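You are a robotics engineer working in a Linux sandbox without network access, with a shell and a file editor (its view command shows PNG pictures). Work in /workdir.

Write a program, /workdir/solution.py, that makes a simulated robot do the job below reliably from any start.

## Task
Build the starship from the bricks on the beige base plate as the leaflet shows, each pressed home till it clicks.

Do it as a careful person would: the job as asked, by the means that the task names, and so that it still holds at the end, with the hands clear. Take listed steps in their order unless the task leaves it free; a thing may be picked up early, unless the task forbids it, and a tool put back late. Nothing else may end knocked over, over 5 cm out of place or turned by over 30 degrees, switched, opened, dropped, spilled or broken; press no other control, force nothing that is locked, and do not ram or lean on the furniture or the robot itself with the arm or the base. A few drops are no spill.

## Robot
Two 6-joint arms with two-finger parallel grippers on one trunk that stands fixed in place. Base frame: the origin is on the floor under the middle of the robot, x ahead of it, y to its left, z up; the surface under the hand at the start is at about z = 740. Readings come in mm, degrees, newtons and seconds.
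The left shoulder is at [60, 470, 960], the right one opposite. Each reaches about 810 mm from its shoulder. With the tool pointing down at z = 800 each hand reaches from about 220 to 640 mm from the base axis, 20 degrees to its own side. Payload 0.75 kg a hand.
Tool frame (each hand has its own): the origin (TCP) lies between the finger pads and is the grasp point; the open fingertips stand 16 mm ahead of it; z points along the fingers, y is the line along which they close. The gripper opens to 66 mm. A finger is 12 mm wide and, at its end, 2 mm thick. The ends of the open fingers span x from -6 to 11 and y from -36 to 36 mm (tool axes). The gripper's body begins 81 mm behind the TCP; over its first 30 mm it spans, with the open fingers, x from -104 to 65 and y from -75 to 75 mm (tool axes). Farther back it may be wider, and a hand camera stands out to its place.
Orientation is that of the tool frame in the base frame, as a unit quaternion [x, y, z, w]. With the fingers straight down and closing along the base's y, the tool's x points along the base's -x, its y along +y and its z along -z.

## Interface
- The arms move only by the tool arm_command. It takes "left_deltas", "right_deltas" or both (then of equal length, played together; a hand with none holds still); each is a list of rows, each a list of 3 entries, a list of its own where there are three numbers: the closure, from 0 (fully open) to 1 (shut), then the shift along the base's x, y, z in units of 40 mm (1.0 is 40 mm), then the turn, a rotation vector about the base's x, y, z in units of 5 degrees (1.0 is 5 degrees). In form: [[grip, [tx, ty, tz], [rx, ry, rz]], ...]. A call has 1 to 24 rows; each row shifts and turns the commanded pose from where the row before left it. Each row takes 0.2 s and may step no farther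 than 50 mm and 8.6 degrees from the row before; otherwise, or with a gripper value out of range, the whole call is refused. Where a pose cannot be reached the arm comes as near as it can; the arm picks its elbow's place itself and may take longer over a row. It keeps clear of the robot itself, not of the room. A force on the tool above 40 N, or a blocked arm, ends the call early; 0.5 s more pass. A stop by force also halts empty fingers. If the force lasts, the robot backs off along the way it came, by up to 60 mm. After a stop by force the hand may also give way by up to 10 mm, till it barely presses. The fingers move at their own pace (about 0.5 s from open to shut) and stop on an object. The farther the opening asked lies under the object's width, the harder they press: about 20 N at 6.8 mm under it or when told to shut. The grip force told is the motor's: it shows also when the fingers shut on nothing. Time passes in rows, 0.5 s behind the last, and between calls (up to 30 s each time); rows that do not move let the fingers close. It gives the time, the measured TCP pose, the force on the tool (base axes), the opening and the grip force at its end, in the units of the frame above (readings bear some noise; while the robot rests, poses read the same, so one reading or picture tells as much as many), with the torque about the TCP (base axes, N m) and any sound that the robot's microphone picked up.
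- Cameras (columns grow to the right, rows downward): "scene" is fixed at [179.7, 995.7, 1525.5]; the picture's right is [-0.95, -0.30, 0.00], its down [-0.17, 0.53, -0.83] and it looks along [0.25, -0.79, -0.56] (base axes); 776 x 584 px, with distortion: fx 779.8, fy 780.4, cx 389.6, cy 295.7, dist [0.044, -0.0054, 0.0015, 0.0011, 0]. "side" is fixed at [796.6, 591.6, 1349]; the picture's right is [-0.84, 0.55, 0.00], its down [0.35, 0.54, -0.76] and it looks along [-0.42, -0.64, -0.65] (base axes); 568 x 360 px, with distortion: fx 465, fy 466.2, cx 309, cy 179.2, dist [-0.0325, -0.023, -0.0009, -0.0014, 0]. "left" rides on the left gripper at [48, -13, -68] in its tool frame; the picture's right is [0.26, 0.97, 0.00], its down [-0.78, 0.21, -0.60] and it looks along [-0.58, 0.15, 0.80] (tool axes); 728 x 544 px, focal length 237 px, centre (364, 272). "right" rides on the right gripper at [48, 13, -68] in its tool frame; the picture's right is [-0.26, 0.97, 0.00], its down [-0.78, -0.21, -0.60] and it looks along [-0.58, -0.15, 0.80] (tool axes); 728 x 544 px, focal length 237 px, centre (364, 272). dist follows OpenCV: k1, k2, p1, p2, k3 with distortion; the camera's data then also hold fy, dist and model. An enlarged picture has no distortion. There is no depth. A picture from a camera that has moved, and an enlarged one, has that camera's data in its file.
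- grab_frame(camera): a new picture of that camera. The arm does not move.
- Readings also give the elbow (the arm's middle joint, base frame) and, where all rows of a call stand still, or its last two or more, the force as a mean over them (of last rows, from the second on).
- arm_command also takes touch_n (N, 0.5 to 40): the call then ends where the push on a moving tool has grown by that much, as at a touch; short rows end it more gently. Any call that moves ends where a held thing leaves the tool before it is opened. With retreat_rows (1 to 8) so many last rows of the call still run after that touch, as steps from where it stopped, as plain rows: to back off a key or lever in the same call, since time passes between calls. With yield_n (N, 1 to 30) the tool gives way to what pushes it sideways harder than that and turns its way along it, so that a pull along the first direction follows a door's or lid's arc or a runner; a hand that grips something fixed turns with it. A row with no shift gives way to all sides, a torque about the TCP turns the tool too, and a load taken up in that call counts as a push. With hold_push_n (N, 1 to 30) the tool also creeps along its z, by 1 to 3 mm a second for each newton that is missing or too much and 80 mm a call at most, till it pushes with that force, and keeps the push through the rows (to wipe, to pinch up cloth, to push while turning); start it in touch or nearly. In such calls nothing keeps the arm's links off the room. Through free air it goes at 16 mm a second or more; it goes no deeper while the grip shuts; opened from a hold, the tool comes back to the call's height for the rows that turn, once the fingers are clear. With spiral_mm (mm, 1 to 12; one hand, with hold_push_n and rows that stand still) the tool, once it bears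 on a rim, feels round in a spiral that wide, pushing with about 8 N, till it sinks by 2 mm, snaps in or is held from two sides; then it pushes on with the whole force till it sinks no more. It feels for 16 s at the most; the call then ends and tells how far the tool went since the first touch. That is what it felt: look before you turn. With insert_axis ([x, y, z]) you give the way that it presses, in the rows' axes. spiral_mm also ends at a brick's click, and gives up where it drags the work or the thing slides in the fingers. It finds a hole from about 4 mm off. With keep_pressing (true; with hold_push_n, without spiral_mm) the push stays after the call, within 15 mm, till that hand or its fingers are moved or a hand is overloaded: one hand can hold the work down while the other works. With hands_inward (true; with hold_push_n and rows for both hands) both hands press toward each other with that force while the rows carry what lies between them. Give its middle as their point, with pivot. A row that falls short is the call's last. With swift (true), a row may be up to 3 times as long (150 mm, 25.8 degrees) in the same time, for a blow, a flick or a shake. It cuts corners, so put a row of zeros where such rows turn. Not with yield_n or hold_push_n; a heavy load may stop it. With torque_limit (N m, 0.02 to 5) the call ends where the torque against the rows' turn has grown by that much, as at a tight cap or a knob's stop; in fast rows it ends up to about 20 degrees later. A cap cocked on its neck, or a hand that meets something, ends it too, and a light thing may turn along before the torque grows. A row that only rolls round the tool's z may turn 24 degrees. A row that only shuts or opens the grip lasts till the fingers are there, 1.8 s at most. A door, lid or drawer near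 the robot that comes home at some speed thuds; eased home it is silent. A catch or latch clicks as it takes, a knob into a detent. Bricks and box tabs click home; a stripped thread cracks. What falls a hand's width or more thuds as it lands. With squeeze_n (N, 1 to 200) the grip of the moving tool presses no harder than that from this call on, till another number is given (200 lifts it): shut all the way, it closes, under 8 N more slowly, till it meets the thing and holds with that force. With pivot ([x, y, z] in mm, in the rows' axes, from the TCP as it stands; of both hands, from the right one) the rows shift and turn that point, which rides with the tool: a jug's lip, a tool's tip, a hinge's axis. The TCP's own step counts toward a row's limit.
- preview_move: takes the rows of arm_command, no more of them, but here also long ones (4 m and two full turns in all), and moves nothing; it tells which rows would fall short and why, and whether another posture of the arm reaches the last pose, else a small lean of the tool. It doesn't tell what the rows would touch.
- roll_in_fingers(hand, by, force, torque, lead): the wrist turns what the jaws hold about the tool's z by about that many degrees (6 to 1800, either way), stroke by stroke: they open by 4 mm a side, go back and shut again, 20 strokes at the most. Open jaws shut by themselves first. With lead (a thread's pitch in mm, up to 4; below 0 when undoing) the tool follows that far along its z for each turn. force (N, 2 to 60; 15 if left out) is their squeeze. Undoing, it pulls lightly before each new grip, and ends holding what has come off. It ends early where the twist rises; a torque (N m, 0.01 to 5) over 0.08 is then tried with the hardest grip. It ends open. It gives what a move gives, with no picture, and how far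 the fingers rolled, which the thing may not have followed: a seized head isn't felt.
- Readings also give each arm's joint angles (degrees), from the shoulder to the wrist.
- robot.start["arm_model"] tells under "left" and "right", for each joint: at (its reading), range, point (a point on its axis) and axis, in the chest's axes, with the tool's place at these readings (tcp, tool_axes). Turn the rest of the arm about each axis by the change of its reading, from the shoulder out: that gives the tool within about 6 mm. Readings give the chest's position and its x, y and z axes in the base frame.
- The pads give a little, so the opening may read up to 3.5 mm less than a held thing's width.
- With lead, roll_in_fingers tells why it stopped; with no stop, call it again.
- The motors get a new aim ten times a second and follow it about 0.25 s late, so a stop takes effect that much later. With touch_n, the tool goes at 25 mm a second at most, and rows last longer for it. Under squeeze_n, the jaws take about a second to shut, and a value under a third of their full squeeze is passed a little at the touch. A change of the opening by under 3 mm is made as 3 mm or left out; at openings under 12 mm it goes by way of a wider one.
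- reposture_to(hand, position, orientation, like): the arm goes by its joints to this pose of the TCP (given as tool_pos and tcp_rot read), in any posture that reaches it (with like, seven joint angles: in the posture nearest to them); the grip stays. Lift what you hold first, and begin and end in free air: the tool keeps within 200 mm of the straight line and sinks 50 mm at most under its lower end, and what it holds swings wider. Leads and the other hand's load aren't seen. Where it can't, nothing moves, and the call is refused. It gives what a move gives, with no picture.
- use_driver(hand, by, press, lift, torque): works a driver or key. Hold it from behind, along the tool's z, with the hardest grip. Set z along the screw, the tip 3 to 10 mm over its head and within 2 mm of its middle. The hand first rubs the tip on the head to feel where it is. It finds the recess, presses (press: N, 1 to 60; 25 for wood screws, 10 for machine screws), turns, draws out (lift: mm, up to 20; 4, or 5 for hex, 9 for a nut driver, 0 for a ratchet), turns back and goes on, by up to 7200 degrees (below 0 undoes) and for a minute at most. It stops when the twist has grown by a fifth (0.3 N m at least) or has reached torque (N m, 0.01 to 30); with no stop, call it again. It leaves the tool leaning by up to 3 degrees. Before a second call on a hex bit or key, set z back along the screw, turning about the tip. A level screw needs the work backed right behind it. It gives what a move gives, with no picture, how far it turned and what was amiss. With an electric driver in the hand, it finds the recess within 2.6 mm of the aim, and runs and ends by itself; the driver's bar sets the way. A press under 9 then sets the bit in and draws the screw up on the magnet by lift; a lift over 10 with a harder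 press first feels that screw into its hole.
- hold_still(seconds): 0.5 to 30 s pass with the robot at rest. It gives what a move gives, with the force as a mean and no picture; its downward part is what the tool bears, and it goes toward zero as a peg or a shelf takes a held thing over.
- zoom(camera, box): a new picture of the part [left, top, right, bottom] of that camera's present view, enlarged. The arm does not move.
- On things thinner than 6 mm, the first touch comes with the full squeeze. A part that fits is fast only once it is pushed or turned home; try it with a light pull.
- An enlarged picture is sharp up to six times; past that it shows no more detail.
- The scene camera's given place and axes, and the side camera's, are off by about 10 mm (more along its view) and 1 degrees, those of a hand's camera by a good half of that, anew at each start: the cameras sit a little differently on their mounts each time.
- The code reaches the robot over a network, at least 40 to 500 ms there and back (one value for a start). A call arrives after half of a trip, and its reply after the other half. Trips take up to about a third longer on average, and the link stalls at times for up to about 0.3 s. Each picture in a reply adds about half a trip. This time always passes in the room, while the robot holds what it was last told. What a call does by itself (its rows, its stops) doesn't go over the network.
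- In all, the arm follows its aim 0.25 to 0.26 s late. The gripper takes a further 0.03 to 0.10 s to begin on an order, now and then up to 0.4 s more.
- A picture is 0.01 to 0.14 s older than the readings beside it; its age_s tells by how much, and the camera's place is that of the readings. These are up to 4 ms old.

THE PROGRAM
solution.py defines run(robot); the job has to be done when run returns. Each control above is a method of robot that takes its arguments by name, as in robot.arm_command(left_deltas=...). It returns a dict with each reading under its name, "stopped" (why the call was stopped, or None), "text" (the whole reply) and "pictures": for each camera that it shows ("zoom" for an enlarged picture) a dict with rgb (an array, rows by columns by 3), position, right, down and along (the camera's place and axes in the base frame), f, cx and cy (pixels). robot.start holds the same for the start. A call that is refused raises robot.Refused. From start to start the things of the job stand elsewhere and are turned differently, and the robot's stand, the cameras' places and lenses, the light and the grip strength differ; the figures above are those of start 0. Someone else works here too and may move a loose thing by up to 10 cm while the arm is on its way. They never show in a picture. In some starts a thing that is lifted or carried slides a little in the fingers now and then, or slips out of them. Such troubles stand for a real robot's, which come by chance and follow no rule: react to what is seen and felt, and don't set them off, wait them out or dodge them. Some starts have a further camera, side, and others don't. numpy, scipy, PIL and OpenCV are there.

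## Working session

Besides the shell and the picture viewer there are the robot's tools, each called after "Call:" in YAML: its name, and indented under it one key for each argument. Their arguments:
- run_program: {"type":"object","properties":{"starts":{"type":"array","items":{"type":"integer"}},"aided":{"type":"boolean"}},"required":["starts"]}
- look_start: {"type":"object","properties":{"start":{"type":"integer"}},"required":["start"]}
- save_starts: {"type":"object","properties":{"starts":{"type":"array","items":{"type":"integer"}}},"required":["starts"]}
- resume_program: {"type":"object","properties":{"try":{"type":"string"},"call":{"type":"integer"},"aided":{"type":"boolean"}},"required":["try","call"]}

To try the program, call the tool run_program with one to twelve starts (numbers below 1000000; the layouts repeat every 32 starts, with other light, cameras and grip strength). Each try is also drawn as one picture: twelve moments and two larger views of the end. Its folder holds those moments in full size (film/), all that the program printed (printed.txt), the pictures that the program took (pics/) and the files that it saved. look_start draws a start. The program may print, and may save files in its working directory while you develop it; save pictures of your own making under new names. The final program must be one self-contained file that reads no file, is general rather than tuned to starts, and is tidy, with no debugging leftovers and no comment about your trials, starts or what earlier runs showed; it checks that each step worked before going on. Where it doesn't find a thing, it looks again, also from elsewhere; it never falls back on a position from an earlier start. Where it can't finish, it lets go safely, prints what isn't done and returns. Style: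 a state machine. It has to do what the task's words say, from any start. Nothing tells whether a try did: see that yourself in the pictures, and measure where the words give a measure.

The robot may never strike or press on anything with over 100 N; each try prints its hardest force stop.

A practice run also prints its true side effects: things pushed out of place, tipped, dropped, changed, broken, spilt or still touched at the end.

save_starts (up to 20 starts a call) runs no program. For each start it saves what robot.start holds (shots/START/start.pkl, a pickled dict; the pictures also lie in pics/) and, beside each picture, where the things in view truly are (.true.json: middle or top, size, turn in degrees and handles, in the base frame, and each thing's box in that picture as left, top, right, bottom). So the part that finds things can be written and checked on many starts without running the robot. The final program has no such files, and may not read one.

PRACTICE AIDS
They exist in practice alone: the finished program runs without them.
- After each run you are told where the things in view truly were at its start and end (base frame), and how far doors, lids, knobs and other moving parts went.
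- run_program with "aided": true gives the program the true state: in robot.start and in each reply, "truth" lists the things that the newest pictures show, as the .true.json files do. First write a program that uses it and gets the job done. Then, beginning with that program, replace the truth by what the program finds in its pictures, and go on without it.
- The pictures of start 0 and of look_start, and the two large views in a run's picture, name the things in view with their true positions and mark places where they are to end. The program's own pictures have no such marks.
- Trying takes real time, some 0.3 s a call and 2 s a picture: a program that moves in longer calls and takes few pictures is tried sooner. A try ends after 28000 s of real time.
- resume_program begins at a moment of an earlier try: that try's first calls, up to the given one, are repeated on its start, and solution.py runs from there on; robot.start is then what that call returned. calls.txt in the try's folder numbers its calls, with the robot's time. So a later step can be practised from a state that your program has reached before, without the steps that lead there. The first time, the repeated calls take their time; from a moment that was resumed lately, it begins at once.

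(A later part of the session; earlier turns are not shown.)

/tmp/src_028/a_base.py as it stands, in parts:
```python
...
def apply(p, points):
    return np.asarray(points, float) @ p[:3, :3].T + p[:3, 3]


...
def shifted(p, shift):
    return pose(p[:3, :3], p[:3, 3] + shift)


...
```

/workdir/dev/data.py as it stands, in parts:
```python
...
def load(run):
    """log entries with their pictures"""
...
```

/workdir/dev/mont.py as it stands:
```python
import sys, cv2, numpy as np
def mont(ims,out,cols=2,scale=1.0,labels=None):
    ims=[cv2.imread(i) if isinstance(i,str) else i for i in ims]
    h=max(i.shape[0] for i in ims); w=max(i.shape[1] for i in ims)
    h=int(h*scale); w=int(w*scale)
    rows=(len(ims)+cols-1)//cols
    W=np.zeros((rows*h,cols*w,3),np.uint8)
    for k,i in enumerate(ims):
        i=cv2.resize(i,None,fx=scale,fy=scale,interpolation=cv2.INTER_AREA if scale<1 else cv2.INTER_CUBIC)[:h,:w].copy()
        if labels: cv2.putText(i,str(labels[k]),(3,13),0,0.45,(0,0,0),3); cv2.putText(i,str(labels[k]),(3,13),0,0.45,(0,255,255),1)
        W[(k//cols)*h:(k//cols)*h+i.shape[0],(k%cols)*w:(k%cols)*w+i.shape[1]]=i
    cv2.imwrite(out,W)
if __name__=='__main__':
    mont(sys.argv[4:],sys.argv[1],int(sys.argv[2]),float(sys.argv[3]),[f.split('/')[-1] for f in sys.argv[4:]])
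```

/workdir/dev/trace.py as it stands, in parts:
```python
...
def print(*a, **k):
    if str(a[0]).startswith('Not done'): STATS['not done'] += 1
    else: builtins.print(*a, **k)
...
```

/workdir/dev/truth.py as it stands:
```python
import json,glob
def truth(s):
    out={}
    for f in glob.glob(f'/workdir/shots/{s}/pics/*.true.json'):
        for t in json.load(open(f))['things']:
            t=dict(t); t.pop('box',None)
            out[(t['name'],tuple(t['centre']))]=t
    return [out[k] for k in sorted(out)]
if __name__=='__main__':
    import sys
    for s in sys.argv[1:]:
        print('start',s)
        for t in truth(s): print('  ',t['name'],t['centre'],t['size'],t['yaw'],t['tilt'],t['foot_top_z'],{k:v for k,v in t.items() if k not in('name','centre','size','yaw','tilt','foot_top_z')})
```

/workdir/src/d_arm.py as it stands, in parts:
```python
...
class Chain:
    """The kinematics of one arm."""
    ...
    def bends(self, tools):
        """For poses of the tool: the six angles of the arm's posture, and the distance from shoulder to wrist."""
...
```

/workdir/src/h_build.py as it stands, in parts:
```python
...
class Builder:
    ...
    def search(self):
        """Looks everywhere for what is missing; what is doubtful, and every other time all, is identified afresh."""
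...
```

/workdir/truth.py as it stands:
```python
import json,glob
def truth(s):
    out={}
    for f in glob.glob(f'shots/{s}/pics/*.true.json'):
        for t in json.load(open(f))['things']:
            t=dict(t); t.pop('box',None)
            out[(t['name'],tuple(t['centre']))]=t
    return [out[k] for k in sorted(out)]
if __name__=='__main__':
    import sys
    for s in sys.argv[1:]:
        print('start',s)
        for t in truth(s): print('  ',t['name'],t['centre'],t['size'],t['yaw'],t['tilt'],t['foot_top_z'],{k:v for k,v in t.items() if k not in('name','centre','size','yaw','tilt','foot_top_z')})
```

```bash
cd /workdir/dev; cat data.py | head -40; cat > body1.py <<'E'
from env import *
import re
out=pickle.load(open('/workdir/runs/031_start33/prev.pkl','rb'))
start=pickle.load(open(sorted(glob.glob('/workdir/shots/*/start.pkl'))[0],'rb'))
ch={s:Chain(start,s) for s in ('left','right')}
rows=[]
for s,T,t in out:
    m=re.search(r"row 12: the arm would meet the robot's body; short by ([\d.]+) mm and ([\d.]+) deg",t)
    if m and 'fall short: row 12 (' in t:
        d=float(m.group(1)); B=shifted(T,-X*(330-d)); rows.append((s,B,float(m.group(2)),1))
    elif 'every row' in t: rows.append((s,shifted(T,-X*330),0,0))
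print(len(rows))
pickle.dump(rows,open('/tmp/body_rows.pkl','wb'))
for s,B,a,hit in rows[:90]:
    c=ch[s]; w=apply(B,c.wrist); ang,st=c.bends(B)
    print(s[0],hit,'tcp',B[:3,3].round(0),'wrist',w.round(0),'z',B[:3,2],'ang',ang.round(0),a)
print(ch['left'].wrist,ch['left'].upper,ch['left'].fore, ch['left'].points)
E
python3 body1.py
```

```text
import pickle, glob, cv2, numpy as np
def load(run):
    """log entries with their pictures"""
    import json
    fs=[f for f in sorted(glob.glob(run+'/pics/*.png')) if not f.split('/')[-1].startswith('000')]
    js={f:json.load(open(f[:-3]+'json')) for f in fs}
    out=[]
    for h in('left','right'):
        try: L=pickle.load(open(f'{run}/{h}_log.pkl','rb'))
        except FileNotFoundError: continue
        for e in L:
            c=e['cam']; e['side']=h
            m=[f for f,j in js.items() if np.allclose(j['position'],c['position']) and j['cx']==c['cx'] and j['cy']==c['cy'] and j['age_s']==c['age_s']]
            e['file']=m[0]; del js[m[0]]; out.append(e)
    return out
502
l 0 tcp [119. 317. 930.] wrist [  92.  383. 1116.] z [ 0.14 -0.33 -0.93] ang [-70. 130. 145.   1.  54.  -3.] 0
l 1 tcp [193. 293. 850.] wrist [ 139.  280. 1042.] z [ 0.28  0.07 -0.96] ang [ -68.   89.  137.   25.   42. -100.] 0.0
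l 1 tcp [237. 270. 790.] wrist [250. 314. 985.] z [-0.07 -0.22 -0.97] ang [-39.  70. 132. -28.  26.  92.] 0.0
l 1 tcp [233. 408. 850.] wrist [ 217.  489. 1032.] z [ 0.08 -0.4  -0.91] ang [  7.  96. 147. -36.  44. 114.] 0.0
l 1 tcp [219. 130. 760.] wrist [299. 256. 892.] z [-0.4  -0.63 -0.66] ang [-42.  45. 115. -82.  48. 153.] 0.0
l 1 tcp [285. 188. 760.] wrist [195. 100. 916.] z [ 0.45  0.44 -0.78] ang [ -70.   42.   98.   41.   60. -144.] 0.0
l 1 tcp [243. 324. 790.] wrist [206. 299. 985.] z [ 0.19  0.12 -0.97] ang [ -50.   73.  136.   28.   28. -108.] 0.0
r 0 tcp [  67. -292.  930.] wrist [ 114. -394. 1095.] z [-0.24  0.51 -0.83] ang [ 54. 128. 148.  36.  56. -78.] 0
l 1 tcp [241. 207. 790.] wrist [241. 209. 990.] z [ 0.   -0.01 -1.  ] ang [-55.  63. 116.  -0.  36.  26.] 0.0
l 1 tcp [284. 398. 760.] wrist [201. 299. 912.] z [ 0.41  0.5  -0.76] ang [ -50.   55.  136.   70.   43. -167.] 0.0
l 1 tcp [209. 357. 850.] wrist [ 256.  423. 1032.] z [-0.24 -0.33 -0.91] ang [-13.  88. 139. -29.  52. 133.] 0.0
l 1 tcp [233. 224. 790.] wrist [230. 222. 990.] z [ 0.02  0.01 -1.  ] ang [-56.  65. 120.   2.  35. -90.] 0.0
l 1 tcp [215. -53. 850.] wrist [ 218.   71. 1007.] z [-0.02 -0.62 -0.78] ang [-68.  50.  89. -44.  21.  61.] 0.0
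l 1 tcp [239. 315. 790.] wrist [245. 306. 989.] z [-0.03  0.05 -1.  ] ang [ -42.   71.  131.    2.   33. -162.] 0.0
l 1 tcp [258. 235. 760.] wrist [219. 273. 952.] z [ 0.19 -0.19 -0.96] ang [-51.  62. 131.  15.   6. -21.] 0.0
r 1 tcp [ 236. -200.  760.] wrist [ 220. -191.  959.] z [ 0.08 -0.04 -1.  ] ang [ 60.  57. 116. -10.  31.  97.] 0.0
l 1 tcp [210. -62. 850.] wrist [ 160.   14. 1028.] z [ 0.25 -0.38 -0.89] ang [-78.  47.  78.  17.  34. -32.] 0.0
l 1 tcp [213. 239. 850.] wrist [ 207.  362. 1007.] z [ 0.03 -0.62 -0.79] ang [-36.  85. 144. -82.  29. 125.] 0.0
l 1 tcp [264. 219. 760.] wrist [213. 269. 946.] z [ 0.26 -0.25 -0.93] ang [ -53.   61.  131.   99.    3. -106.] 0.0
l 1 tcp [191. 324. 850.] wrist [  97.  350. 1024.] z [ 0.47 -0.13 -0.87] ang [ -73.  101.  153.   51.   32. -100.] 0.0
l 1 tcp [209.  41. 850.] wrist [ 159.   98. 1035.] z [ 0.25 -0.29 -0.92] ang [-75.  60.  99.  19.  32. -41.] 0.0
l 1 tcp [270. 403. 760.] wrist [233. 492. 935.] z [ 0.19 -0.44 -0.88] ang [  7.  63. 146. -93.  28. 165.] 0.0
l 1 tcp [216. 276. 850.] wrist [ 236.  150. 1004.] z [-0.1   0.63 -0.77] ang [ -61.   59.  105.   13.   82. -166.] 0.0
r 1 tcp [ 206. -120.  790.] wrist [ 305. -176.  955.] z [-0.49  0.28 -0.82] ang [  50.   49.  102.   44.   54. -132.] 0.0
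l 0 tcp [129. 328. 930.] wrist [  88.  358. 1123.] z [ 0.21 -0.15 -0.97] ang [-76. 124. 141.  11.  62. -45.] 0
l 1 tcp [248.  54. 760.] wrist [263. 187. 908.] z [-0.08 -0.67 -0.74] ang [ -54.   45.  109. -104.   28.  140.] 0.0
l 1 tcp [251. 385. 790.] wrist [227. 447. 978.] z [ 0.12 -0.32 -0.94] ang [ -8.  78. 148. -59.  20. 117.] 0.0
l 0 tcp [ 68. 275. 930.] wrist [ 114.  420. 1060.] z [-0.23 -0.72 -0.65] ang [-43. 129. 156. -58.  54.  97.] 0
l 1 tcp [207. 116. 790.] wrist [204. 116. 990.] z [ 0.01  0.   -1.  ] ang [-68.  55. 101.   1.  43. -70.] 0.0
l 0 tcp [119.  86. 930.] wrist [  92.  204. 1089.] z [ 0.13 -0.59 -0.79] ang [-83.  85. 121.  12.  17. -16.] 0
l 1 tcp [265. 198. 790.] wrist [164. 119. 942.] z [ 0.51  0.4  -0.76] ang [ -74.   49.  105.   44.   60. -143.] 0.0
r 1 tcp [254. -88. 760.] wrist [254. -93. 960.] z [-0.    0.02 -1.  ] ang [ 63.  45.  91.   1.  43. -32.] 0.0
l 1 tcp [257. 295. 760.] wrist [196. 270. 948.] z [ 0.31  0.13 -0.94] ang [ -56.   62.  133.   52.   24. -127.] 0.0
l 1 tcp [288. 259. 760.] wrist [181. 176. 906.] z [ 0.54  0.42 -0.73] ang [ -68.   47.  116.   56.   52. -153.] 0.0
l 1 tcp [214. -29. 850.] wrist [ 184.   93. 1005.] z [ 0.15 -0.61 -0.78] ang [-72.  55.  98. -20.   9.  24.] 0.0
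l 1 tcp [207. 144. 790.] wrist [340. 212. 923.] z [-0.66 -0.34 -0.67] ang [-43.  45. 102. -50.  65. 146.] 0.0
l 1 tcp [229. 162. 790.] wrist [272. 265. 956.] z [-0.21 -0.51 -0.83] ang [-44.  59. 122. -68.  34. 129.] 0.0
l 1 tcp [220. -14. 790.] wrist [293.  78. 952.] z [-0.36 -0.46 -0.81] ang [-59.  40.  82. -50.  45. 105.] 0.0
l 1 tcp [266. 394. 760.] wrist [192. 377. 944.] z [ 0.37  0.09 -0.92] ang [ -35.   67.  149.  113.   18. -160.] 0.0
r 0 tcp [  78. -327.  930.] wrist [ 110. -433. 1096.] z [-0.16  0.53 -0.83] ang [ 37. 139. 151.  34.  69. -80.] 0
l 1 tcp [202. 272. 850.] wrist [326. 354. 983.] z [-0.62 -0.41 -0.67] ang [-24.  65. 123. -42.  70. 151.] 0.0
l 1 tcp [228.  24. 760.] wrist [272.  72. 948.] z [-0.22 -0.24 -0.94] ang [-62.  40.  84. -27.  43.  90.] 0.0
l 1 tcp [220. 199. 790.] wrist [204. 202. 989.] z [ 0.08 -0.02 -1.  ] ang [-62.  64. 119.   7.  32. -55.] 0.0
l 1 tcp [267. 119. 760.] wrist [178.  90. 937.] z [ 0.44  0.15 -0.88] ang [ -73.   45.   98.   41.   46. -122.] 0.0
l 1 tcp [278.  95. 790.] wrist [145.  27. 923.] z [ 0.66  0.34 -0.66] ang [ -79.   36.   83.   50.   70. -136.] 0.0
l 1 tcp [247.  60. 790.] wrist [216.  30. 985.] z [ 0.16  0.15 -0.98] ang [ -71.   42.   79.   13.   59. -121.] 0.0
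l 1 tcp [210.  40. 790.] wrist [210.  40. 990.] z [-0.  0. -1.] ang [-71.  44.  82.  -0.  52. 115.] 0.0
r 0 tcp [ 104. -315.  930.] wrist [  98. -266. 1124.] z [ 0.03 -0.24 -0.97] ang [ 79. 101. 128.  -4.  77. 165.] 0
l 1 tcp [254. 304. 760.] wrist [254. 282. 959.] z [ 0.    0.11 -0.99] ang [ -44.   62.  127.    9.   30. -141.] 0.0
l 1 tcp [252. 133. 760.] wrist [255. 217. 941.] z [-0.02 -0.42 -0.91] ang [-52.  54. 116. -63.  18.  99.] 0.0
l 1 tcp [228. 287. 790.] wrist [192. 278. 986.] z [ 0.18  0.05 -0.98] ang [-55.  72. 134.  23.  26. -91.] 0.0
l 1 tcp [212. 129. 850.] wrist [187. 270. 990.] z [ 0.12 -0.7  -0.7 ] ang [ -58.   73.  133. -131.   21.  149.] 0.0
l 1 tcp [236.  46. 760.] wrist [273. 119. 942.] z [-0.19 -0.37 -0.91] ang [-59.  44.  94. -40.  33.  91.] 0.0
l 0 tcp [ 12. 308. 930.] wrist [ 138.  350. 1080.] z [-0.63 -0.21 -0.75] ang [-57. 110. 144. -42.  74. 123.] 0
l 1 tcp [276.  49. 790.] wrist [179.  87. 960.] z [ 0.49 -0.19 -0.85] ang [-73.  48.  97.  53.  31. -95.] 0.0
r 0 tcp [111. -32. 930.] wrist [  95.  -64. 1127.] z [ 0.08  0.16 -0.98] ang [85. 65. 87. -4. 59. 24.] 0
l 1 tcp [238. 399. 790.] wrist [219. 409. 989.] z [ 0.1  -0.05 -0.99] ang [-21.  81. 147.  -2.  18.   7.] 0.0
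l 0 tcp [146. 188. 930.] wrist [  80.  198. 1119.] z [ 0.33 -0.05 -0.94] ang [-86.  88. 117.  22.  58. -89.] 0
l 1 tcp [216. 204. 760.] wrist [282. 251. 943.] z [-0.33 -0.24 -0.91] ang [-45.  55. 118. -40.  38. 134.] 0.0
l 1 tcp [193. 397. 930.] wrist [ 160.  540. 1065.] z [ 0.17 -0.72 -0.68] ang [ 35. 113. 149. -44.  80. 130.] 0.0
l 1 tcp [214. -50. 850.] wrist [ 193.   64. 1013.] z [ 0.1  -0.57 -0.81] ang [-72.  51.  90. -16.  17.  21.] 0.0
l 1 tcp [271.  61. 760.] wrist [231. 142. 938.] z [ 0.2  -0.41 -0.89] ang [-62.  48. 105.  -7.   7.   8.] 0.0
l 1 tcp [214. -24. 850.] wrist [ 183.   57. 1030.] z [ 0.16 -0.4  -0.9 ] ang [-73.  53.  88.   4.  29.  -7.] 0.0
r 1 tcp [ 257. -300.  760.] wrist [ 187. -262.  943.] z [ 0.35 -0.19 -0.92] ang [ 59.  61. 132. -56.  29. 139.] 0.0
l 1 tcp [273. 342. 760.] wrist [214. 268. 936.] z [ 0.29  0.37 -0.88] ang [ -53.   59.  130.   50.   37. -149.] 0.0
l 1 tcp [217. 370. 850.] wrist [ 150.  345. 1036.] z [ 0.34  0.13 -0.93] ang [ -54.   98.  147.   33.   40. -100.] 0.0
l 0 tcp [ 53.   8. 930.] wrist [ 120.  110. 1088.] z [-0.34 -0.51 -0.79] ang [-80.  69. 101. -44.  37.  74.] 0
l 1 tcp [233. 376. 850.] wrist [ 173.  447. 1027.] z [ 0.3  -0.36 -0.89] ang [-12. 105. 155. -44.  24.  76.] 0.0
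l 1 tcp [226.  57. 760.] wrist [287. 157. 922.] z [-0.31 -0.5  -0.81] ang [-54.  44. 100. -64.  37. 122.] 0.0
l 0 tcp [124. -22. 930.] wrist [  89.  123. 1063.] z [ 0.18 -0.72 -0.67] ang [-85.  69. 106.  53.   8. -59.] 0
l 1 tcp [236. 139. 760.] wrist [263. 185. 952.] z [-0.14 -0.23 -0.96] ang [-54.  53. 109. -29.  30.  91.] 0.0
r 1 tcp [ 239. -344.  790.] wrist [ 265. -487.  928.] z [-0.13  0.71 -0.69] ang [  -5.   59.  140.   67.   50. -168.] 0.0
l 0 tcp [ 41. 225. 930.] wrist [ 125.  321. 1084.] z [-0.42 -0.48 -0.77] ang [-66. 106. 141. -50.  49.  97.] 0
l 1 tcp [205. 270. 790.] wrist [234. 274. 988.] z [-0.14 -0.02 -0.99] ang [-48.  69. 129. -12.  36. 133.] 0.0
l 1 tcp [212.  42. 850.] wrist [ 202.   54. 1049.] z [ 0.05 -0.06 -1.  ] ang [-71.  53.  84.   2.  55. -21.] 0.0
l 0 tcp [138.  12. 930.] wrist [  84.  116. 1092.] z [ 0.27 -0.52 -0.81] ang [-86.  71. 103.  30.  28. -47.] 0
l 0 tcp [195. 260. 850.] wrist [ 59. 226. 993.] z [ 0.68  0.17 -0.71] ang [ -90.   73.  132.   53.   58. -145.] 0
l 1 tcp [267. 103. 760.] wrist [198. 148. 942.] z [ 0.34 -0.22 -0.91] ang [-67.  51. 109.  50.  17. -80.] 0.0
l 0 tcp [ 67. 141. 930.] wrist [ 114.  196. 1116.] z [-0.23 -0.28 -0.93] ang [-79.  86. 116. -22.  49.  64.] 0
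r 1 tcp [ 264. -119.  760.] wrist [172. -81. 933.] z [ 0.46 -0.19 -0.87] ang [ 74.  44.  96. -41.  50. 127.] 0.0
l 1 tcp [249. 184. 790.] wrist [227. 132. 982.] z [ 0.11  0.26 -0.96] ang [ -64.   54.  103.   16.   53. -142.] 0.0
l 1 tcp [211. 165. 850.] wrist [ 158.   60. 1012.] z [ 0.26  0.52 -0.81] ang [ -77.   52.   91.   23.   81. -149.] 0.0
l 0 tcp [115. 135. 930.] wrist [  93.  132. 1128.] z [ 0.11  0.01 -0.99] ang [-84.  77. 103.   7.  65. -94.] 0
l 1 tcp [257. 313. 760.] wrist [226. 313. 957.] z [ 0.16 -0.   -0.99] ang [-43.  66. 136.  25.  15. -66.] 0.0
l 1 tcp [277. -49. 760.] wrist [218.  48. 925.] z [ 0.29 -0.48 -0.82] ang [-69.  37.  83.  33.  11. -41.] 0.0
l 1 tcp [250. 210. 760.] wrist [241. 222. 959.] z [ 0.04 -0.06 -1.  ] ang [-54.  58. 119.  -0.  25.   1.] 0.0
r 1 tcp [ 256. -364.  790.] wrist [ 192. -294.  966.] z [ 0.32 -0.35 -0.88] ang [ 53.  69. 137. -49.  38. 144.] 0.0
l 1 tcp [232. -85. 790.] wrist [261.  35. 947.] z [-0.14 -0.6  -0.79] ang [-65.  36.  75. -52.  29.  80.] 0.0
l 1 tcp [266. 322. 760.] wrist [243. 420. 932.] z [ 0.11 -0.49 -0.86] ang [ -15.   62.  143. -103.   27.  163.] 0.0
l 0 tcp [ 86. 138. 930.] wrist [ 106.  236. 1103.] z [-0.1  -0.49 -0.87] ang [-79.  93. 125. -22.  31.  38.] 0
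[  -0.1    -0.06 -199.72] 305.82179451438725 299.97383219207643 [[  59.9  470.   911.8]
 [  59.9  470.   959.8]
 [ 130.3  410.5 1251.4]
 [ 280.8  283.2 1217.4]
 [ 356.   219.6 1200.4]
 [ 354.7  220.6 1095.7]]
```

```bash
cd /workdir/dev; cat > body2.py <<'E'
from env import *
rows=pickle.load(open('/tmp/body_rows.pkl','rb'))
Bs=np.array([r[1] for r in rows]); hit=np.array([r[3] for r in rows])>0; left=np.array([r[0]=='left' for r in rows])
def gap(v,B):
    x0,z0=v[:2]; S=v[2:].reshape(-1,3)
    P=np.einsum('nij,kj->nki',B[:,:3,:3],np.c_[S[:,0],0*S[:,0],S[:,1]])+B[:,None,:3,3]
    dx,dz=P[...,0]-x0,P[...,2]-z0
    d=np.hypot(dx.clip(0),dz.clip(0))+np.minimum(np.maximum(dx,dz),0)
    return d-S[:,2]
def res(v):
    g=gap(v,Bs).min(1); return np.where(hit,g,np.minimum(g,0))
rng=np.random.default_rng(0)
for K in (1,2,3,4,5):
    best=None
    for t in range(25):
        v=np.r_[rng.uniform(100,190),rng.uniform(760,880),np.c_[rng.normal(0,15,K),-np.sort(rng.uniform(0,200,K)),rng.uniform(20,90,K)].ravel()]
        r=least_squares(res,v,loss='soft_l1',f_scale=3)
        if best is None or r.cost<best.cost: best=r
    e=res(best.x)
    print(K,best.x[:2],best.x[2:].reshape(-1,3).round(0).tolist(),'rms',e[hit].std().round(2),'pct',np.percentile(e[hit],[0,2,50,98,100]),'free min',e[~hit].min())
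E
python3 body2.py
```

```text
1 [211.65 875.09] [[2.0, -62.0, 32.0]] rms 14.97 pct [-39.58 -28.12  -0.15  63.87  83.34] free min -18.420454304646984
2 [270.38 925.71] [[6.0, -51.0, -31.0], [-53.0, -149.0, -11.0]] rms 13.83 pct [-39.14 -23.5    0.58  65.93  84.18] free min -16.091881131172467
3 [273.82 881.99] [[18.0, 23.0, -60.0], [-48.0, -113.0, -3.0], [5.0, -60.0, -33.0]] rms 13.43 pct [-25.48 -17.54   0.22  78.42  81.15] free min -1.338713003793906
4 [265.33 872.09] [[18.0, 25.0, -51.0], [-47.0, -112.0, 6.0], [14.0, 10.0, -48.0], [5.0, -59.0, -25.0]] rms 13.4 pct [-26.11 -17.77   0.2   78.38  81.06] free min -1.3207237139291905
5 [243.39 850.55] [[69.0, 138.0, -75.0], [18.0, 23.0, -28.0], [6.0, -60.0, -3.0], [6.0, -60.0, -3.0], [-46.0, -120.0, 36.0]] rms 6.69 pct [-28.46 -21.79   0.03  11.48  37.22] free min -1.1195078668099363
```

```bash
cd /workdir/dev; cat > body3.py <<'E'
from env import *
rows=pickle.load(open('/tmp/body_rows.pkl','rb'))
start=pickle.load(open(sorted(glob.glob('/workdir/shots/*/start.pkl'))[0],'rb'))
ch={s:Chain(start,s) for s in ('left','right')}
for z in (760,790,850,930):
    R=[r for r in rows if abs(r[1][2,3]-z)<1 and r[3]]
    print('z',z,len(R), 'free',len([r for r in rows if abs(r[1][2,3]-z)<1 and not r[3]]))
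    R.sort(key=lambda r:r[1][0,2])
    for s,B,a,h in R[::max(1,len(R)//32)]:
        print('  ',s[0],'tcp',B[:3,3].round(0),'zax',B[:3,2],'xax',B[:3,0],'wr',apply(B,ch[s].wrist).round(0))
E
python3 body3.py
```

```text
z 760 196 free 0
   l tcp [193.  70. 760.] zax [-0.69 -0.21 -0.69] xax [ 0.66  0.2  -0.72] wr [331. 111. 898.]
   l tcp [210.  25. 760.] zax [-0.47 -0.37 -0.8 ] xax [ 0.62  0.5  -0.6 ] wr [303. 100. 920.]
   l tcp [215. 303. 760.] zax [-0.39 -0.32 -0.87] xax [ 0.67  0.55 -0.5 ] wr [292. 366. 933.]
   r tcp [ 198. -105.  760.] zax [-0.34  0.07 -0.94] xax [ 0.92 -0.19 -0.35] wr [ 267. -119.  947.]
   l tcp [232. 365. 760.] zax [-0.28 -0.62 -0.73] xax [ 0.3   0.67 -0.68] wr [288. 489. 906.]
   l tcp [219.  17. 760.] zax [-0.22 -0.12 -0.97] xax [ 0.85  0.47 -0.25] wr [262.  40. 954.]
   r tcp [237.  11. 760.] zax [-0.18  0.36 -0.91] xax [ 0.41 -0.82 -0.41] wr [273. -62. 942.]
   l tcp [246. 204. 760.] zax [-0.13 -0.52 -0.84] xax [ 0.2   0.82 -0.54] wr [272. 309. 928.]
   l tcp [217. 131. 760.] zax [-0.09 -0.02 -1.  ] xax [ 0.96  0.26 -0.09] wr [235. 136. 959.]
   l tcp [241. 242. 760.] zax [-0.08 -0.19 -0.98] xax [ 0.4   0.89 -0.21] wr [258. 280. 955.]
   l tcp [244. 108. 760.] zax [-0.06 -0.15 -0.99] xax [ 0.36  0.92 -0.16] wr [255. 137. 957.]
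   l tcp [231. 397. 760.] zax [-0.04 -0.02 -1.  ] xax [ 0.86  0.51 -0.04] wr [238. 401. 960.]
   l tcp [252. 133. 760.] zax [-0.02 -0.42 -0.91] xax [ 0.04  0.91 -0.42] wr [255. 217. 941.]
   r tcp [ 254. -352.  760.] zax [-0.01 -0.18 -0.98] xax [ 0.05  0.98 -0.18] wr [ 255. -316.  956.]
   l tcp [254. 304. 760.] zax [ 0.    0.11 -0.99] xax [-0.03 -0.99 -0.11] wr [254. 282. 959.]
   l tcp [236. 388. 760.] zax [ 0.02  0.   -1.  ] xax [-0.98 -0.21 -0.02] wr [233. 387. 960.]
   l tcp [258. 361. 760.] zax [ 0.03  0.17 -0.98] xax [-0.17 -0.97 -0.18] wr [252. 326. 957.]
   l tcp [259. 304. 760.] zax [ 0.06  0.61 -0.79] xax [-0.08 -0.79 -0.61] wr [246. 182. 918.]
   l tcp [259. 326. 760.] zax [ 0.08  0.19 -0.98] xax [-0.4  -0.89 -0.21] wr [242. 288. 955.]
   l tcp [256. 396. 760.] zax [ 0.1  -0.14 -0.99] xax [-0.57  0.81 -0.17] wr [237. 423. 957.]
   l tcp [252. 411. 760.] zax [ 0.12 -0.12 -0.99] xax [-0.7   0.69 -0.17] wr [228. 435. 957.]
   l tcp [257. 313. 760.] zax [ 0.16 -0.   -0.99] xax [-0.99  0.02 -0.16] wr [226. 313. 957.]
   l tcp [268.  31. 760.] zax [ 0.17 -0.35 -0.92] xax [-0.4   0.83 -0.39] wr [234. 102. 944.]
   r tcp [ 252. -306.  760.] zax [ 0.19 -0.07 -0.98] xax [-0.92  0.33 -0.21] wr [ 213. -292.  955.]
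   l tcp [272. -29. 760.] zax [ 0.22 -0.45 -0.86] xax [-0.38  0.77 -0.51] wr [228.  62. 932.]
   l tcp [264. 219. 760.] zax [ 0.26 -0.25 -0.93] xax [-0.67  0.65 -0.36] wr [213. 269. 946.]
   r tcp [ 274. -212.  760.] zax [ 0.28 -0.39 -0.88] xax [-0.5   0.72 -0.48] wr [ 218. -133.  935.]
   l tcp [276. 292. 760.] zax [ 0.34  0.4  -0.85] xax [-0.56 -0.65 -0.52] wr [209. 213. 930.]
   l tcp [269. 266. 760.] zax [ 0.38  0.26 -0.89] xax [-0.73 -0.51 -0.46] wr [193. 214. 937.]
   l tcp [267. 119. 760.] zax [ 0.44  0.15 -0.88] xax [-0.84 -0.27 -0.47] wr [178.  90. 937.]
   l tcp [274. 320. 760.] zax [ 0.49  0.07 -0.87] xax [-0.86 -0.13 -0.49] wr [177. 305. 934.]
   l tcp [279. 338. 760.] zax [ 0.57  0.26 -0.78] xax [-0.71 -0.32 -0.63] wr [165. 287. 916.]
   l tcp [283. 233. 760.] zax [ 0.64 -0.07 -0.77] xax [-0.76  0.08 -0.64] wr [156. 246. 913.]
z 790 107 free 0
   l tcp [207. 144. 790.] zax [-0.66 -0.34 -0.67] xax [ 0.59  0.3  -0.74] wr [340. 212. 923.]
   l tcp [220. -14. 790.] zax [-0.36 -0.46 -0.81] xax [ 0.5   0.64 -0.59] wr [293.  78. 952.]
   l tcp [227. 378. 790.] zax [-0.27 -0.55 -0.79] xax [ 0.35  0.71 -0.62] wr [281. 489. 947.]
   l tcp [229. 155. 790.] zax [-0.24 -0.61 -0.75] xax [ 0.27  0.7  -0.66] wr [276. 277. 940.]
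   l tcp [230. 342. 790.] zax [-0.21 -0.5  -0.84] xax [ 0.33  0.77 -0.54] wr [272. 442. 958.]
   l tcp [231.  47. 790.] zax [-0.18 -0.37 -0.91] xax [ 0.4   0.82 -0.41] wr [267. 121. 972.]
   l tcp [234. 376. 790.] zax [-0.13  0.55 -0.82] xax [ 0.19 -0.8  -0.57] wr [260. 266. 955.]
   l tcp [235.  61. 790.] zax [-0.1  -0.35 -0.93] xax [ 0.25  0.9  -0.37] wr [255. 131. 976.]
   l tcp [236. -36. 790.] zax [-0.07 -0.4  -0.92] xax [ 0.17  0.9  -0.4 ] wr [250.  43. 973.]
   l tcp [236. 351. 790.] zax [-0.07 -0.22 -0.97] xax [ 0.3   0.93 -0.23] wr [250. 394. 984.]
   l tcp [237. 186. 790.] zax [-0.05 -0.28 -0.96] xax [ 0.16  0.94 -0.29] wr [247. 242. 981.]
   l tcp [238. 229. 790.] zax [-0.03 -0.05 -1.  ] xax [ 0.6   0.8  -0.06] wr [245. 238. 989.]
   l tcp [239. 315. 790.] zax [-0.03  0.05 -1.  ] xax [ 0.49 -0.87 -0.05] wr [245. 306. 989.]
   l tcp [215.  40. 790.] zax [-0.01 -0.   -1.  ] xax [ 0.97  0.22 -0.01] wr [216.  40. 990.]
   l tcp [242. 377. 790.] zax [-0.  0. -1.] xax [ 0.27 -0.96 -0.  ] wr [242. 377. 990.]
   l tcp [243.  83. 790.] zax [ 0.   -0.01 -1.  ] xax [-0.24  0.97 -0.01] wr [243.  84. 990.]
   l tcp [241. -17. 790.] zax [ 0.01 -0.3  -0.96] xax [-0.02  0.95 -0.3 ] wr [240.  42. 981.]
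   l tcp [241.  48. 790.] zax [ 0.04 -0.55 -0.83] xax [-0.06  0.83 -0.55] wr [234. 158. 957.]
   l tcp [244. 225. 790.] zax [ 0.07 -0.53 -0.84] xax [-0.11  0.84 -0.54] wr [230. 331. 958.]
   l tcp [245. 341. 790.] zax [ 0.08 -0.08 -0.99] xax [-0.68  0.72 -0.12] wr [229. 358. 988.]
   r tcp [ 244. -301.  790.] zax [ 0.09  0.09 -0.99] xax [-0.71 -0.69 -0.13] wr [ 226. -319.  988.]
   l tcp [249. 376. 790.] zax [ 0.11  0.27 -0.96] xax [-0.36 -0.88 -0.29] wr [227. 323. 981.]
   l tcp [244. 258. 790.] zax [ 0.13 -0.11 -0.99] xax [-0.75  0.64 -0.17] wr [218. 280. 987.]
   l tcp [247.  60. 790.] zax [ 0.16  0.15 -0.98] xax [-0.71 -0.67 -0.22] wr [216.  30. 985.]
   l tcp [228. 287. 790.] zax [ 0.18  0.05 -0.98] xax [-0.95 -0.25 -0.18] wr [192. 278. 986.]
   l tcp [251.   6. 790.] zax [ 0.2  -0.19 -0.96] xax [-0.69  0.67 -0.27] wr [211.  44. 982.]
   l tcp [256. 168. 790.] zax [ 0.22 -0.47 -0.86] xax [-0.36  0.77 -0.52] wr [212. 262. 961.]
   r tcp [ 240. -257.  790.] zax [ 0.23 -0.1  -0.97] xax [-0.89  0.38 -0.25] wr [ 193. -237.  983.]
   l tcp [251. 338. 790.] zax [ 0.24 -0.21 -0.95] xax [-0.72  0.62 -0.32] wr [202. 380. 979.]
   l tcp [253. 402. 790.] zax [ 0.28 -0.09 -0.96] xax [-0.91  0.29 -0.29] wr [197. 420. 981.]
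   r tcp [ 256. -364.  790.] zax [ 0.32 -0.35 -0.88] xax [-0.6   0.65 -0.47] wr [ 192. -294.  966.]
   l tcp [264.  61. 790.] zax [ 0.39 -0.2  -0.9 ] xax [-0.8   0.41 -0.43] wr [187. 100. 970.]
   l tcp [276.  53. 790.] zax [ 0.46 -0.13 -0.88] xax [-0.85  0.23 -0.48] wr [183.  78. 965.]
   r tcp [ 271. -418.  790.] zax [ 0.56 -0.28 -0.78] xax [-0.7   0.35 -0.62] wr [ 160. -362.  946.]
   l tcp [279. 346. 790.] zax [ 0.61  0.41 -0.67] xax [-0.56 -0.38 -0.74] wr [157. 264. 925.]
   l tcp [283. 261. 790.] zax [ 0.73  0.07 -0.68] xax [-0.67 -0.07 -0.74] wr [137. 246. 925.]
z 850 102 free 3
   l tcp [189.  97. 850.] zax [-0.69 -0.12 -0.71] xax [ 0.7   0.12 -0.7 ] wr [326. 122. 993.]
   l tcp [203. 102. 850.] zax [-0.38 -0.35 -0.86] xax [ 0.63  0.58 -0.51] wr [ 279.  172. 1021.]
   l tcp [186. 223. 850.] zax [-0.32 -0.04 -0.95] xax [ 0.94  0.11 -0.32] wr [ 249.  231. 1039.]
   l tcp [183. 101. 850.] zax [-0.26  0.   -0.97] xax [ 0.97 -0.01 -0.26] wr [ 234.  101. 1043.]
   l tcp [209. 357. 850.] zax [-0.24 -0.33 -0.91] xax [ 0.53  0.74 -0.41] wr [ 256.  423. 1032.]
   l tcp [210. 392. 850.] zax [-0.16  0.25 -0.95] xax [ 0.52 -0.8  -0.3 ] wr [ 243.  342. 1041.]
   l tcp [210. 404. 850.] zax [-0.12  0.2  -0.97] xax [ 0.51 -0.83 -0.23] wr [ 234.  364. 1044.]
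   r tcp [ 214. -330.  850.] zax [-0.12 -0.41 -0.91] xax [ 0.25  0.87 -0.42] wr [ 237. -249. 1031.]
   l tcp [215. 410. 850.] zax [-0.09  0.59 -0.8 ] xax [ 0.13 -0.79 -0.6 ] wr [ 234.  291. 1010.]
   l tcp [184. 163. 850.] zax [-0.08 -0.01 -1.  ] xax [ 0.99  0.09 -0.08] wr [ 200.  164. 1049.]
   l tcp [213.  28. 850.] zax [-0.05 -0.39 -0.92] xax [ 0.12  0.91 -0.4 ] wr [ 223.  106. 1033.]
   l tcp [211. 168. 850.] zax [-0.02 -0.29 -0.96] xax [ 0.06  0.96 -0.29] wr [ 215.  224. 1041.]
   l tcp [212.  78. 850.] zax [-0.01 -0.03 -1.  ] xax [ 0.42  0.91 -0.03] wr [ 215.   84. 1050.]
   r tcp [216.  14. 850.] zax [-0.    0.3  -0.95] xax [ 0.   -0.95 -0.3 ] wr [ 216.  -46. 1041.]
   l tcp [213. 239. 850.] zax [ 0.03 -0.62 -0.79] xax [-0.04  0.79 -0.62] wr [ 207.  362. 1007.]
   l tcp [212.  42. 850.] zax [ 0.05 -0.06 -1.  ] xax [-0.63  0.77 -0.08] wr [ 202.   54. 1049.]
   l tcp [206. 334. 850.] zax [ 0.06 -0.04 -1.  ] xax [-0.82  0.57 -0.08] wr [ 193.  343. 1049.]
   l tcp [210.  94. 850.] zax [ 0.08 -0.08 -0.99] xax [-0.68  0.73 -0.11] wr [ 194.  111. 1048.]
   r tcp [ 214. -167.  850.] zax [ 0.11  0.3  -0.95] xax [-0.32 -0.89 -0.32] wr [ 193. -227. 1039.]
   l tcp [214. -29. 850.] zax [ 0.15 -0.61 -0.78] xax [-0.18  0.75 -0.63] wr [ 184.   93. 1005.]
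   l tcp [204. 351. 850.] zax [ 0.16 -0.1  -0.98] xax [-0.83  0.52 -0.19] wr [ 173.  371. 1046.]
   l tcp [200. 107. 850.] zax [ 0.17 -0.07 -0.98] xax [-0.9   0.39 -0.19] wr [ 166.  122. 1046.]
   l tcp [229. 392. 850.] zax [ 0.22 -0.41 -0.89] xax [-0.42  0.78 -0.46] wr [ 186.  473. 1027.]
   l tcp [212.  42. 850.] zax [ 0.25 -0.55 -0.8 ] xax [-0.33  0.73 -0.6 ] wr [ 162.  151. 1010.]
   l tcp [211. 165. 850.] zax [ 0.26  0.52 -0.81] xax [-0.36 -0.72 -0.59] wr [ 158.   60. 1012.]
   r tcp [210. -30. 850.] zax [ 0.29  0.48 -0.83] xax [-0.43 -0.71 -0.56] wr [ 153. -125. 1015.]
   l tcp [209. -55. 850.] zax [ 0.31 -0.46 -0.83] xax [-0.47  0.69 -0.55] wr [ 146.   36. 1016.]
   l tcp [205. 193. 850.] zax [ 0.36 -0.35 -0.86] xax [-0.62  0.6  -0.5 ] wr [ 133.  264. 1023.]
   l tcp [185.  31. 850.] zax [ 0.38  0.01 -0.92] xax [-0.92 -0.03 -0.38] wr [ 108.   29. 1034.]
   l tcp [206. 303. 850.] zax [ 0.42  0.6  -0.68] xax [-0.39 -0.55 -0.73] wr [122. 183. 986.]
   l tcp [192. 265. 850.] zax [ 0.45  0.15 -0.88] xax [-0.83 -0.28 -0.48] wr [ 102.  234. 1026.]
   l tcp [191. 324. 850.] zax [ 0.47 -0.13 -0.87] xax [-0.84  0.24 -0.49] wr [  97.  350. 1024.]
   l tcp [182.  93. 850.] zax [ 0.53  0.03 -0.84] xax [-0.84 -0.04 -0.54] wr [  75.   88. 1019.]
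   l tcp [196. 215. 850.] zax [ 0.59  0.4  -0.7 ] xax [-0.58 -0.39 -0.71] wr [ 78. 136. 990.]
z 930 10 free 84
   l tcp [102. 357. 930.] zax [-0.51 -0.33 -0.79] xax [ 0.66  0.43 -0.61] wr [ 204.  424. 1088.]
   l tcp [138. 372. 930.] zax [-0.3  -0.55 -0.78] xax [ 0.37  0.69 -0.62] wr [ 197.  481. 1087.]
   l tcp [159. 406. 930.] zax [ 0.02 -0.2  -0.98] xax [-0.11  0.97 -0.2 ] wr [ 155.  446. 1126.]
   l tcp [171. 386. 930.] zax [ 0.15 -0.51 -0.85] xax [-0.24  0.82 -0.53] wr [ 141.  487. 1100.]
   l tcp [193. 397. 930.] zax [ 0.17 -0.72 -0.68] xax [-0.15  0.66 -0.74] wr [ 160.  540. 1065.]
   l tcp [172. 404. 930.] zax [ 0.2  -0.42 -0.88] xax [-0.38  0.8  -0.47] wr [ 132.  488. 1106.]
   r tcp [ 147. -329.  930.] zax [ 0.26  0.68 -0.69] xax [-0.25 -0.64 -0.73] wr [  94. -465. 1067.]
   l tcp [161. 382. 930.] zax [ 0.3  -0.45 -0.84] xax [-0.46  0.7  -0.54] wr [ 101.  473. 1098.]
   l tcp [182. 414. 930.] zax [ 0.4   0.27 -0.88] xax [-0.72 -0.49 -0.48] wr [ 102.  360. 1105.]
   l tcp [172. 391. 930.] zax [ 0.45 -0.04 -0.89] xax [-0.89  0.08 -0.45] wr [  82.  399. 1108.]
```

```bash
cd /workdir/dev; cat > body2.py <<'E'
from env import *
rows=pickle.load(open('/tmp/body_rows.pkl','rb'))
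rows=[r for r in rows if not (abs(r[1][1,3])>300 and r[1][2,3]>=849)]
Bs=np.array([r[1] for r in rows]); hit=np.array([r[3] for r in rows])>0
def gap(v,B):
    x0,z0=v[:2]; S=v[2:].reshape(-1,4)
    pts=np.r_[S[:,:3],S[:,:3]*(1,-1,1)]
    P=np.einsum('nij,kj->nki',B[:,:3,:3],pts)+B[:,None,:3,3]
    dx,dz=P[...,0]-x0,P[...,2]-z0
    d=np.hypot(dx.clip(0),dz.clip(0))+np.minimum(np.maximum(dx,dz),0)
    return d-np.r_[S[:,3],S[:,3]]
def res(v):
    g=gap(v,Bs).min(1); return np.r_[np.where(hit,g,np.minimum(g,0)), 0.02*v[5::4]]
rng=np.random.default_rng(0)
for K in (1,2,3,4):
    best=None
    for t in range(25):
        v=np.r_[rng.uniform(140,190),rng.uniform(820,880),np.c_[rng.normal(0,35,K),rng.uniform(0,60,K),-np.sort(rng.uniform(0,150,K)),rng.uniform(0,30,K)].ravel()]
        r=least_squares(res,v,loss='soft_l1',f_scale=3)
        if best is None or r.cost<best.cost: best=r
    e=res(best.x)[:len(hit)]
    print(K,best.x[:2],best.x[2:].reshape(-1,4).round(0).tolist(),'rms',e[hit].std().round(2),'pct',np.percentile(e[hit],[0,2,50,98,100]),'free min',e[~hit].min())
E
python3 body2.py
```

```text
1 [208.88 892.4 ] [[5.0, 26.0, -68.0, 16.0]] rms 7.93 pct [-24.98 -17.49   0.31  15.55  44.43] free min -18.367934677315162
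2 [216.82 859.43] [[9.0, 29.0, 16.0, -28.0], [3.0, 29.0, -80.0, 8.0]] rms 5.09 pct [-17.92 -12.22  -0.    13.25  36.5 ] free min 0.0
3 [227.42 893.92] [[-1.0, 40.0, -6.0, -38.0], [-2.0, 43.0, -91.0, -16.0], [65.0, -0.0, -88.0, -50.0]] rms 4.12 pct [-17.68 -11.32   0.16   4.57  38.22] free min -0.4468876947798819
4 [207.83 860.41] [[53.0, 1.0, -83.0, -18.0], [2.0, 34.0, -52.0, 4.0], [5.0, 34.0, 10.0, -22.0], [-4.0, 49.0, -100.0, -0.0]] rms 3.33 pct [-8.03 -5.55 -0.05  4.94 37.23] free min 0.0
```

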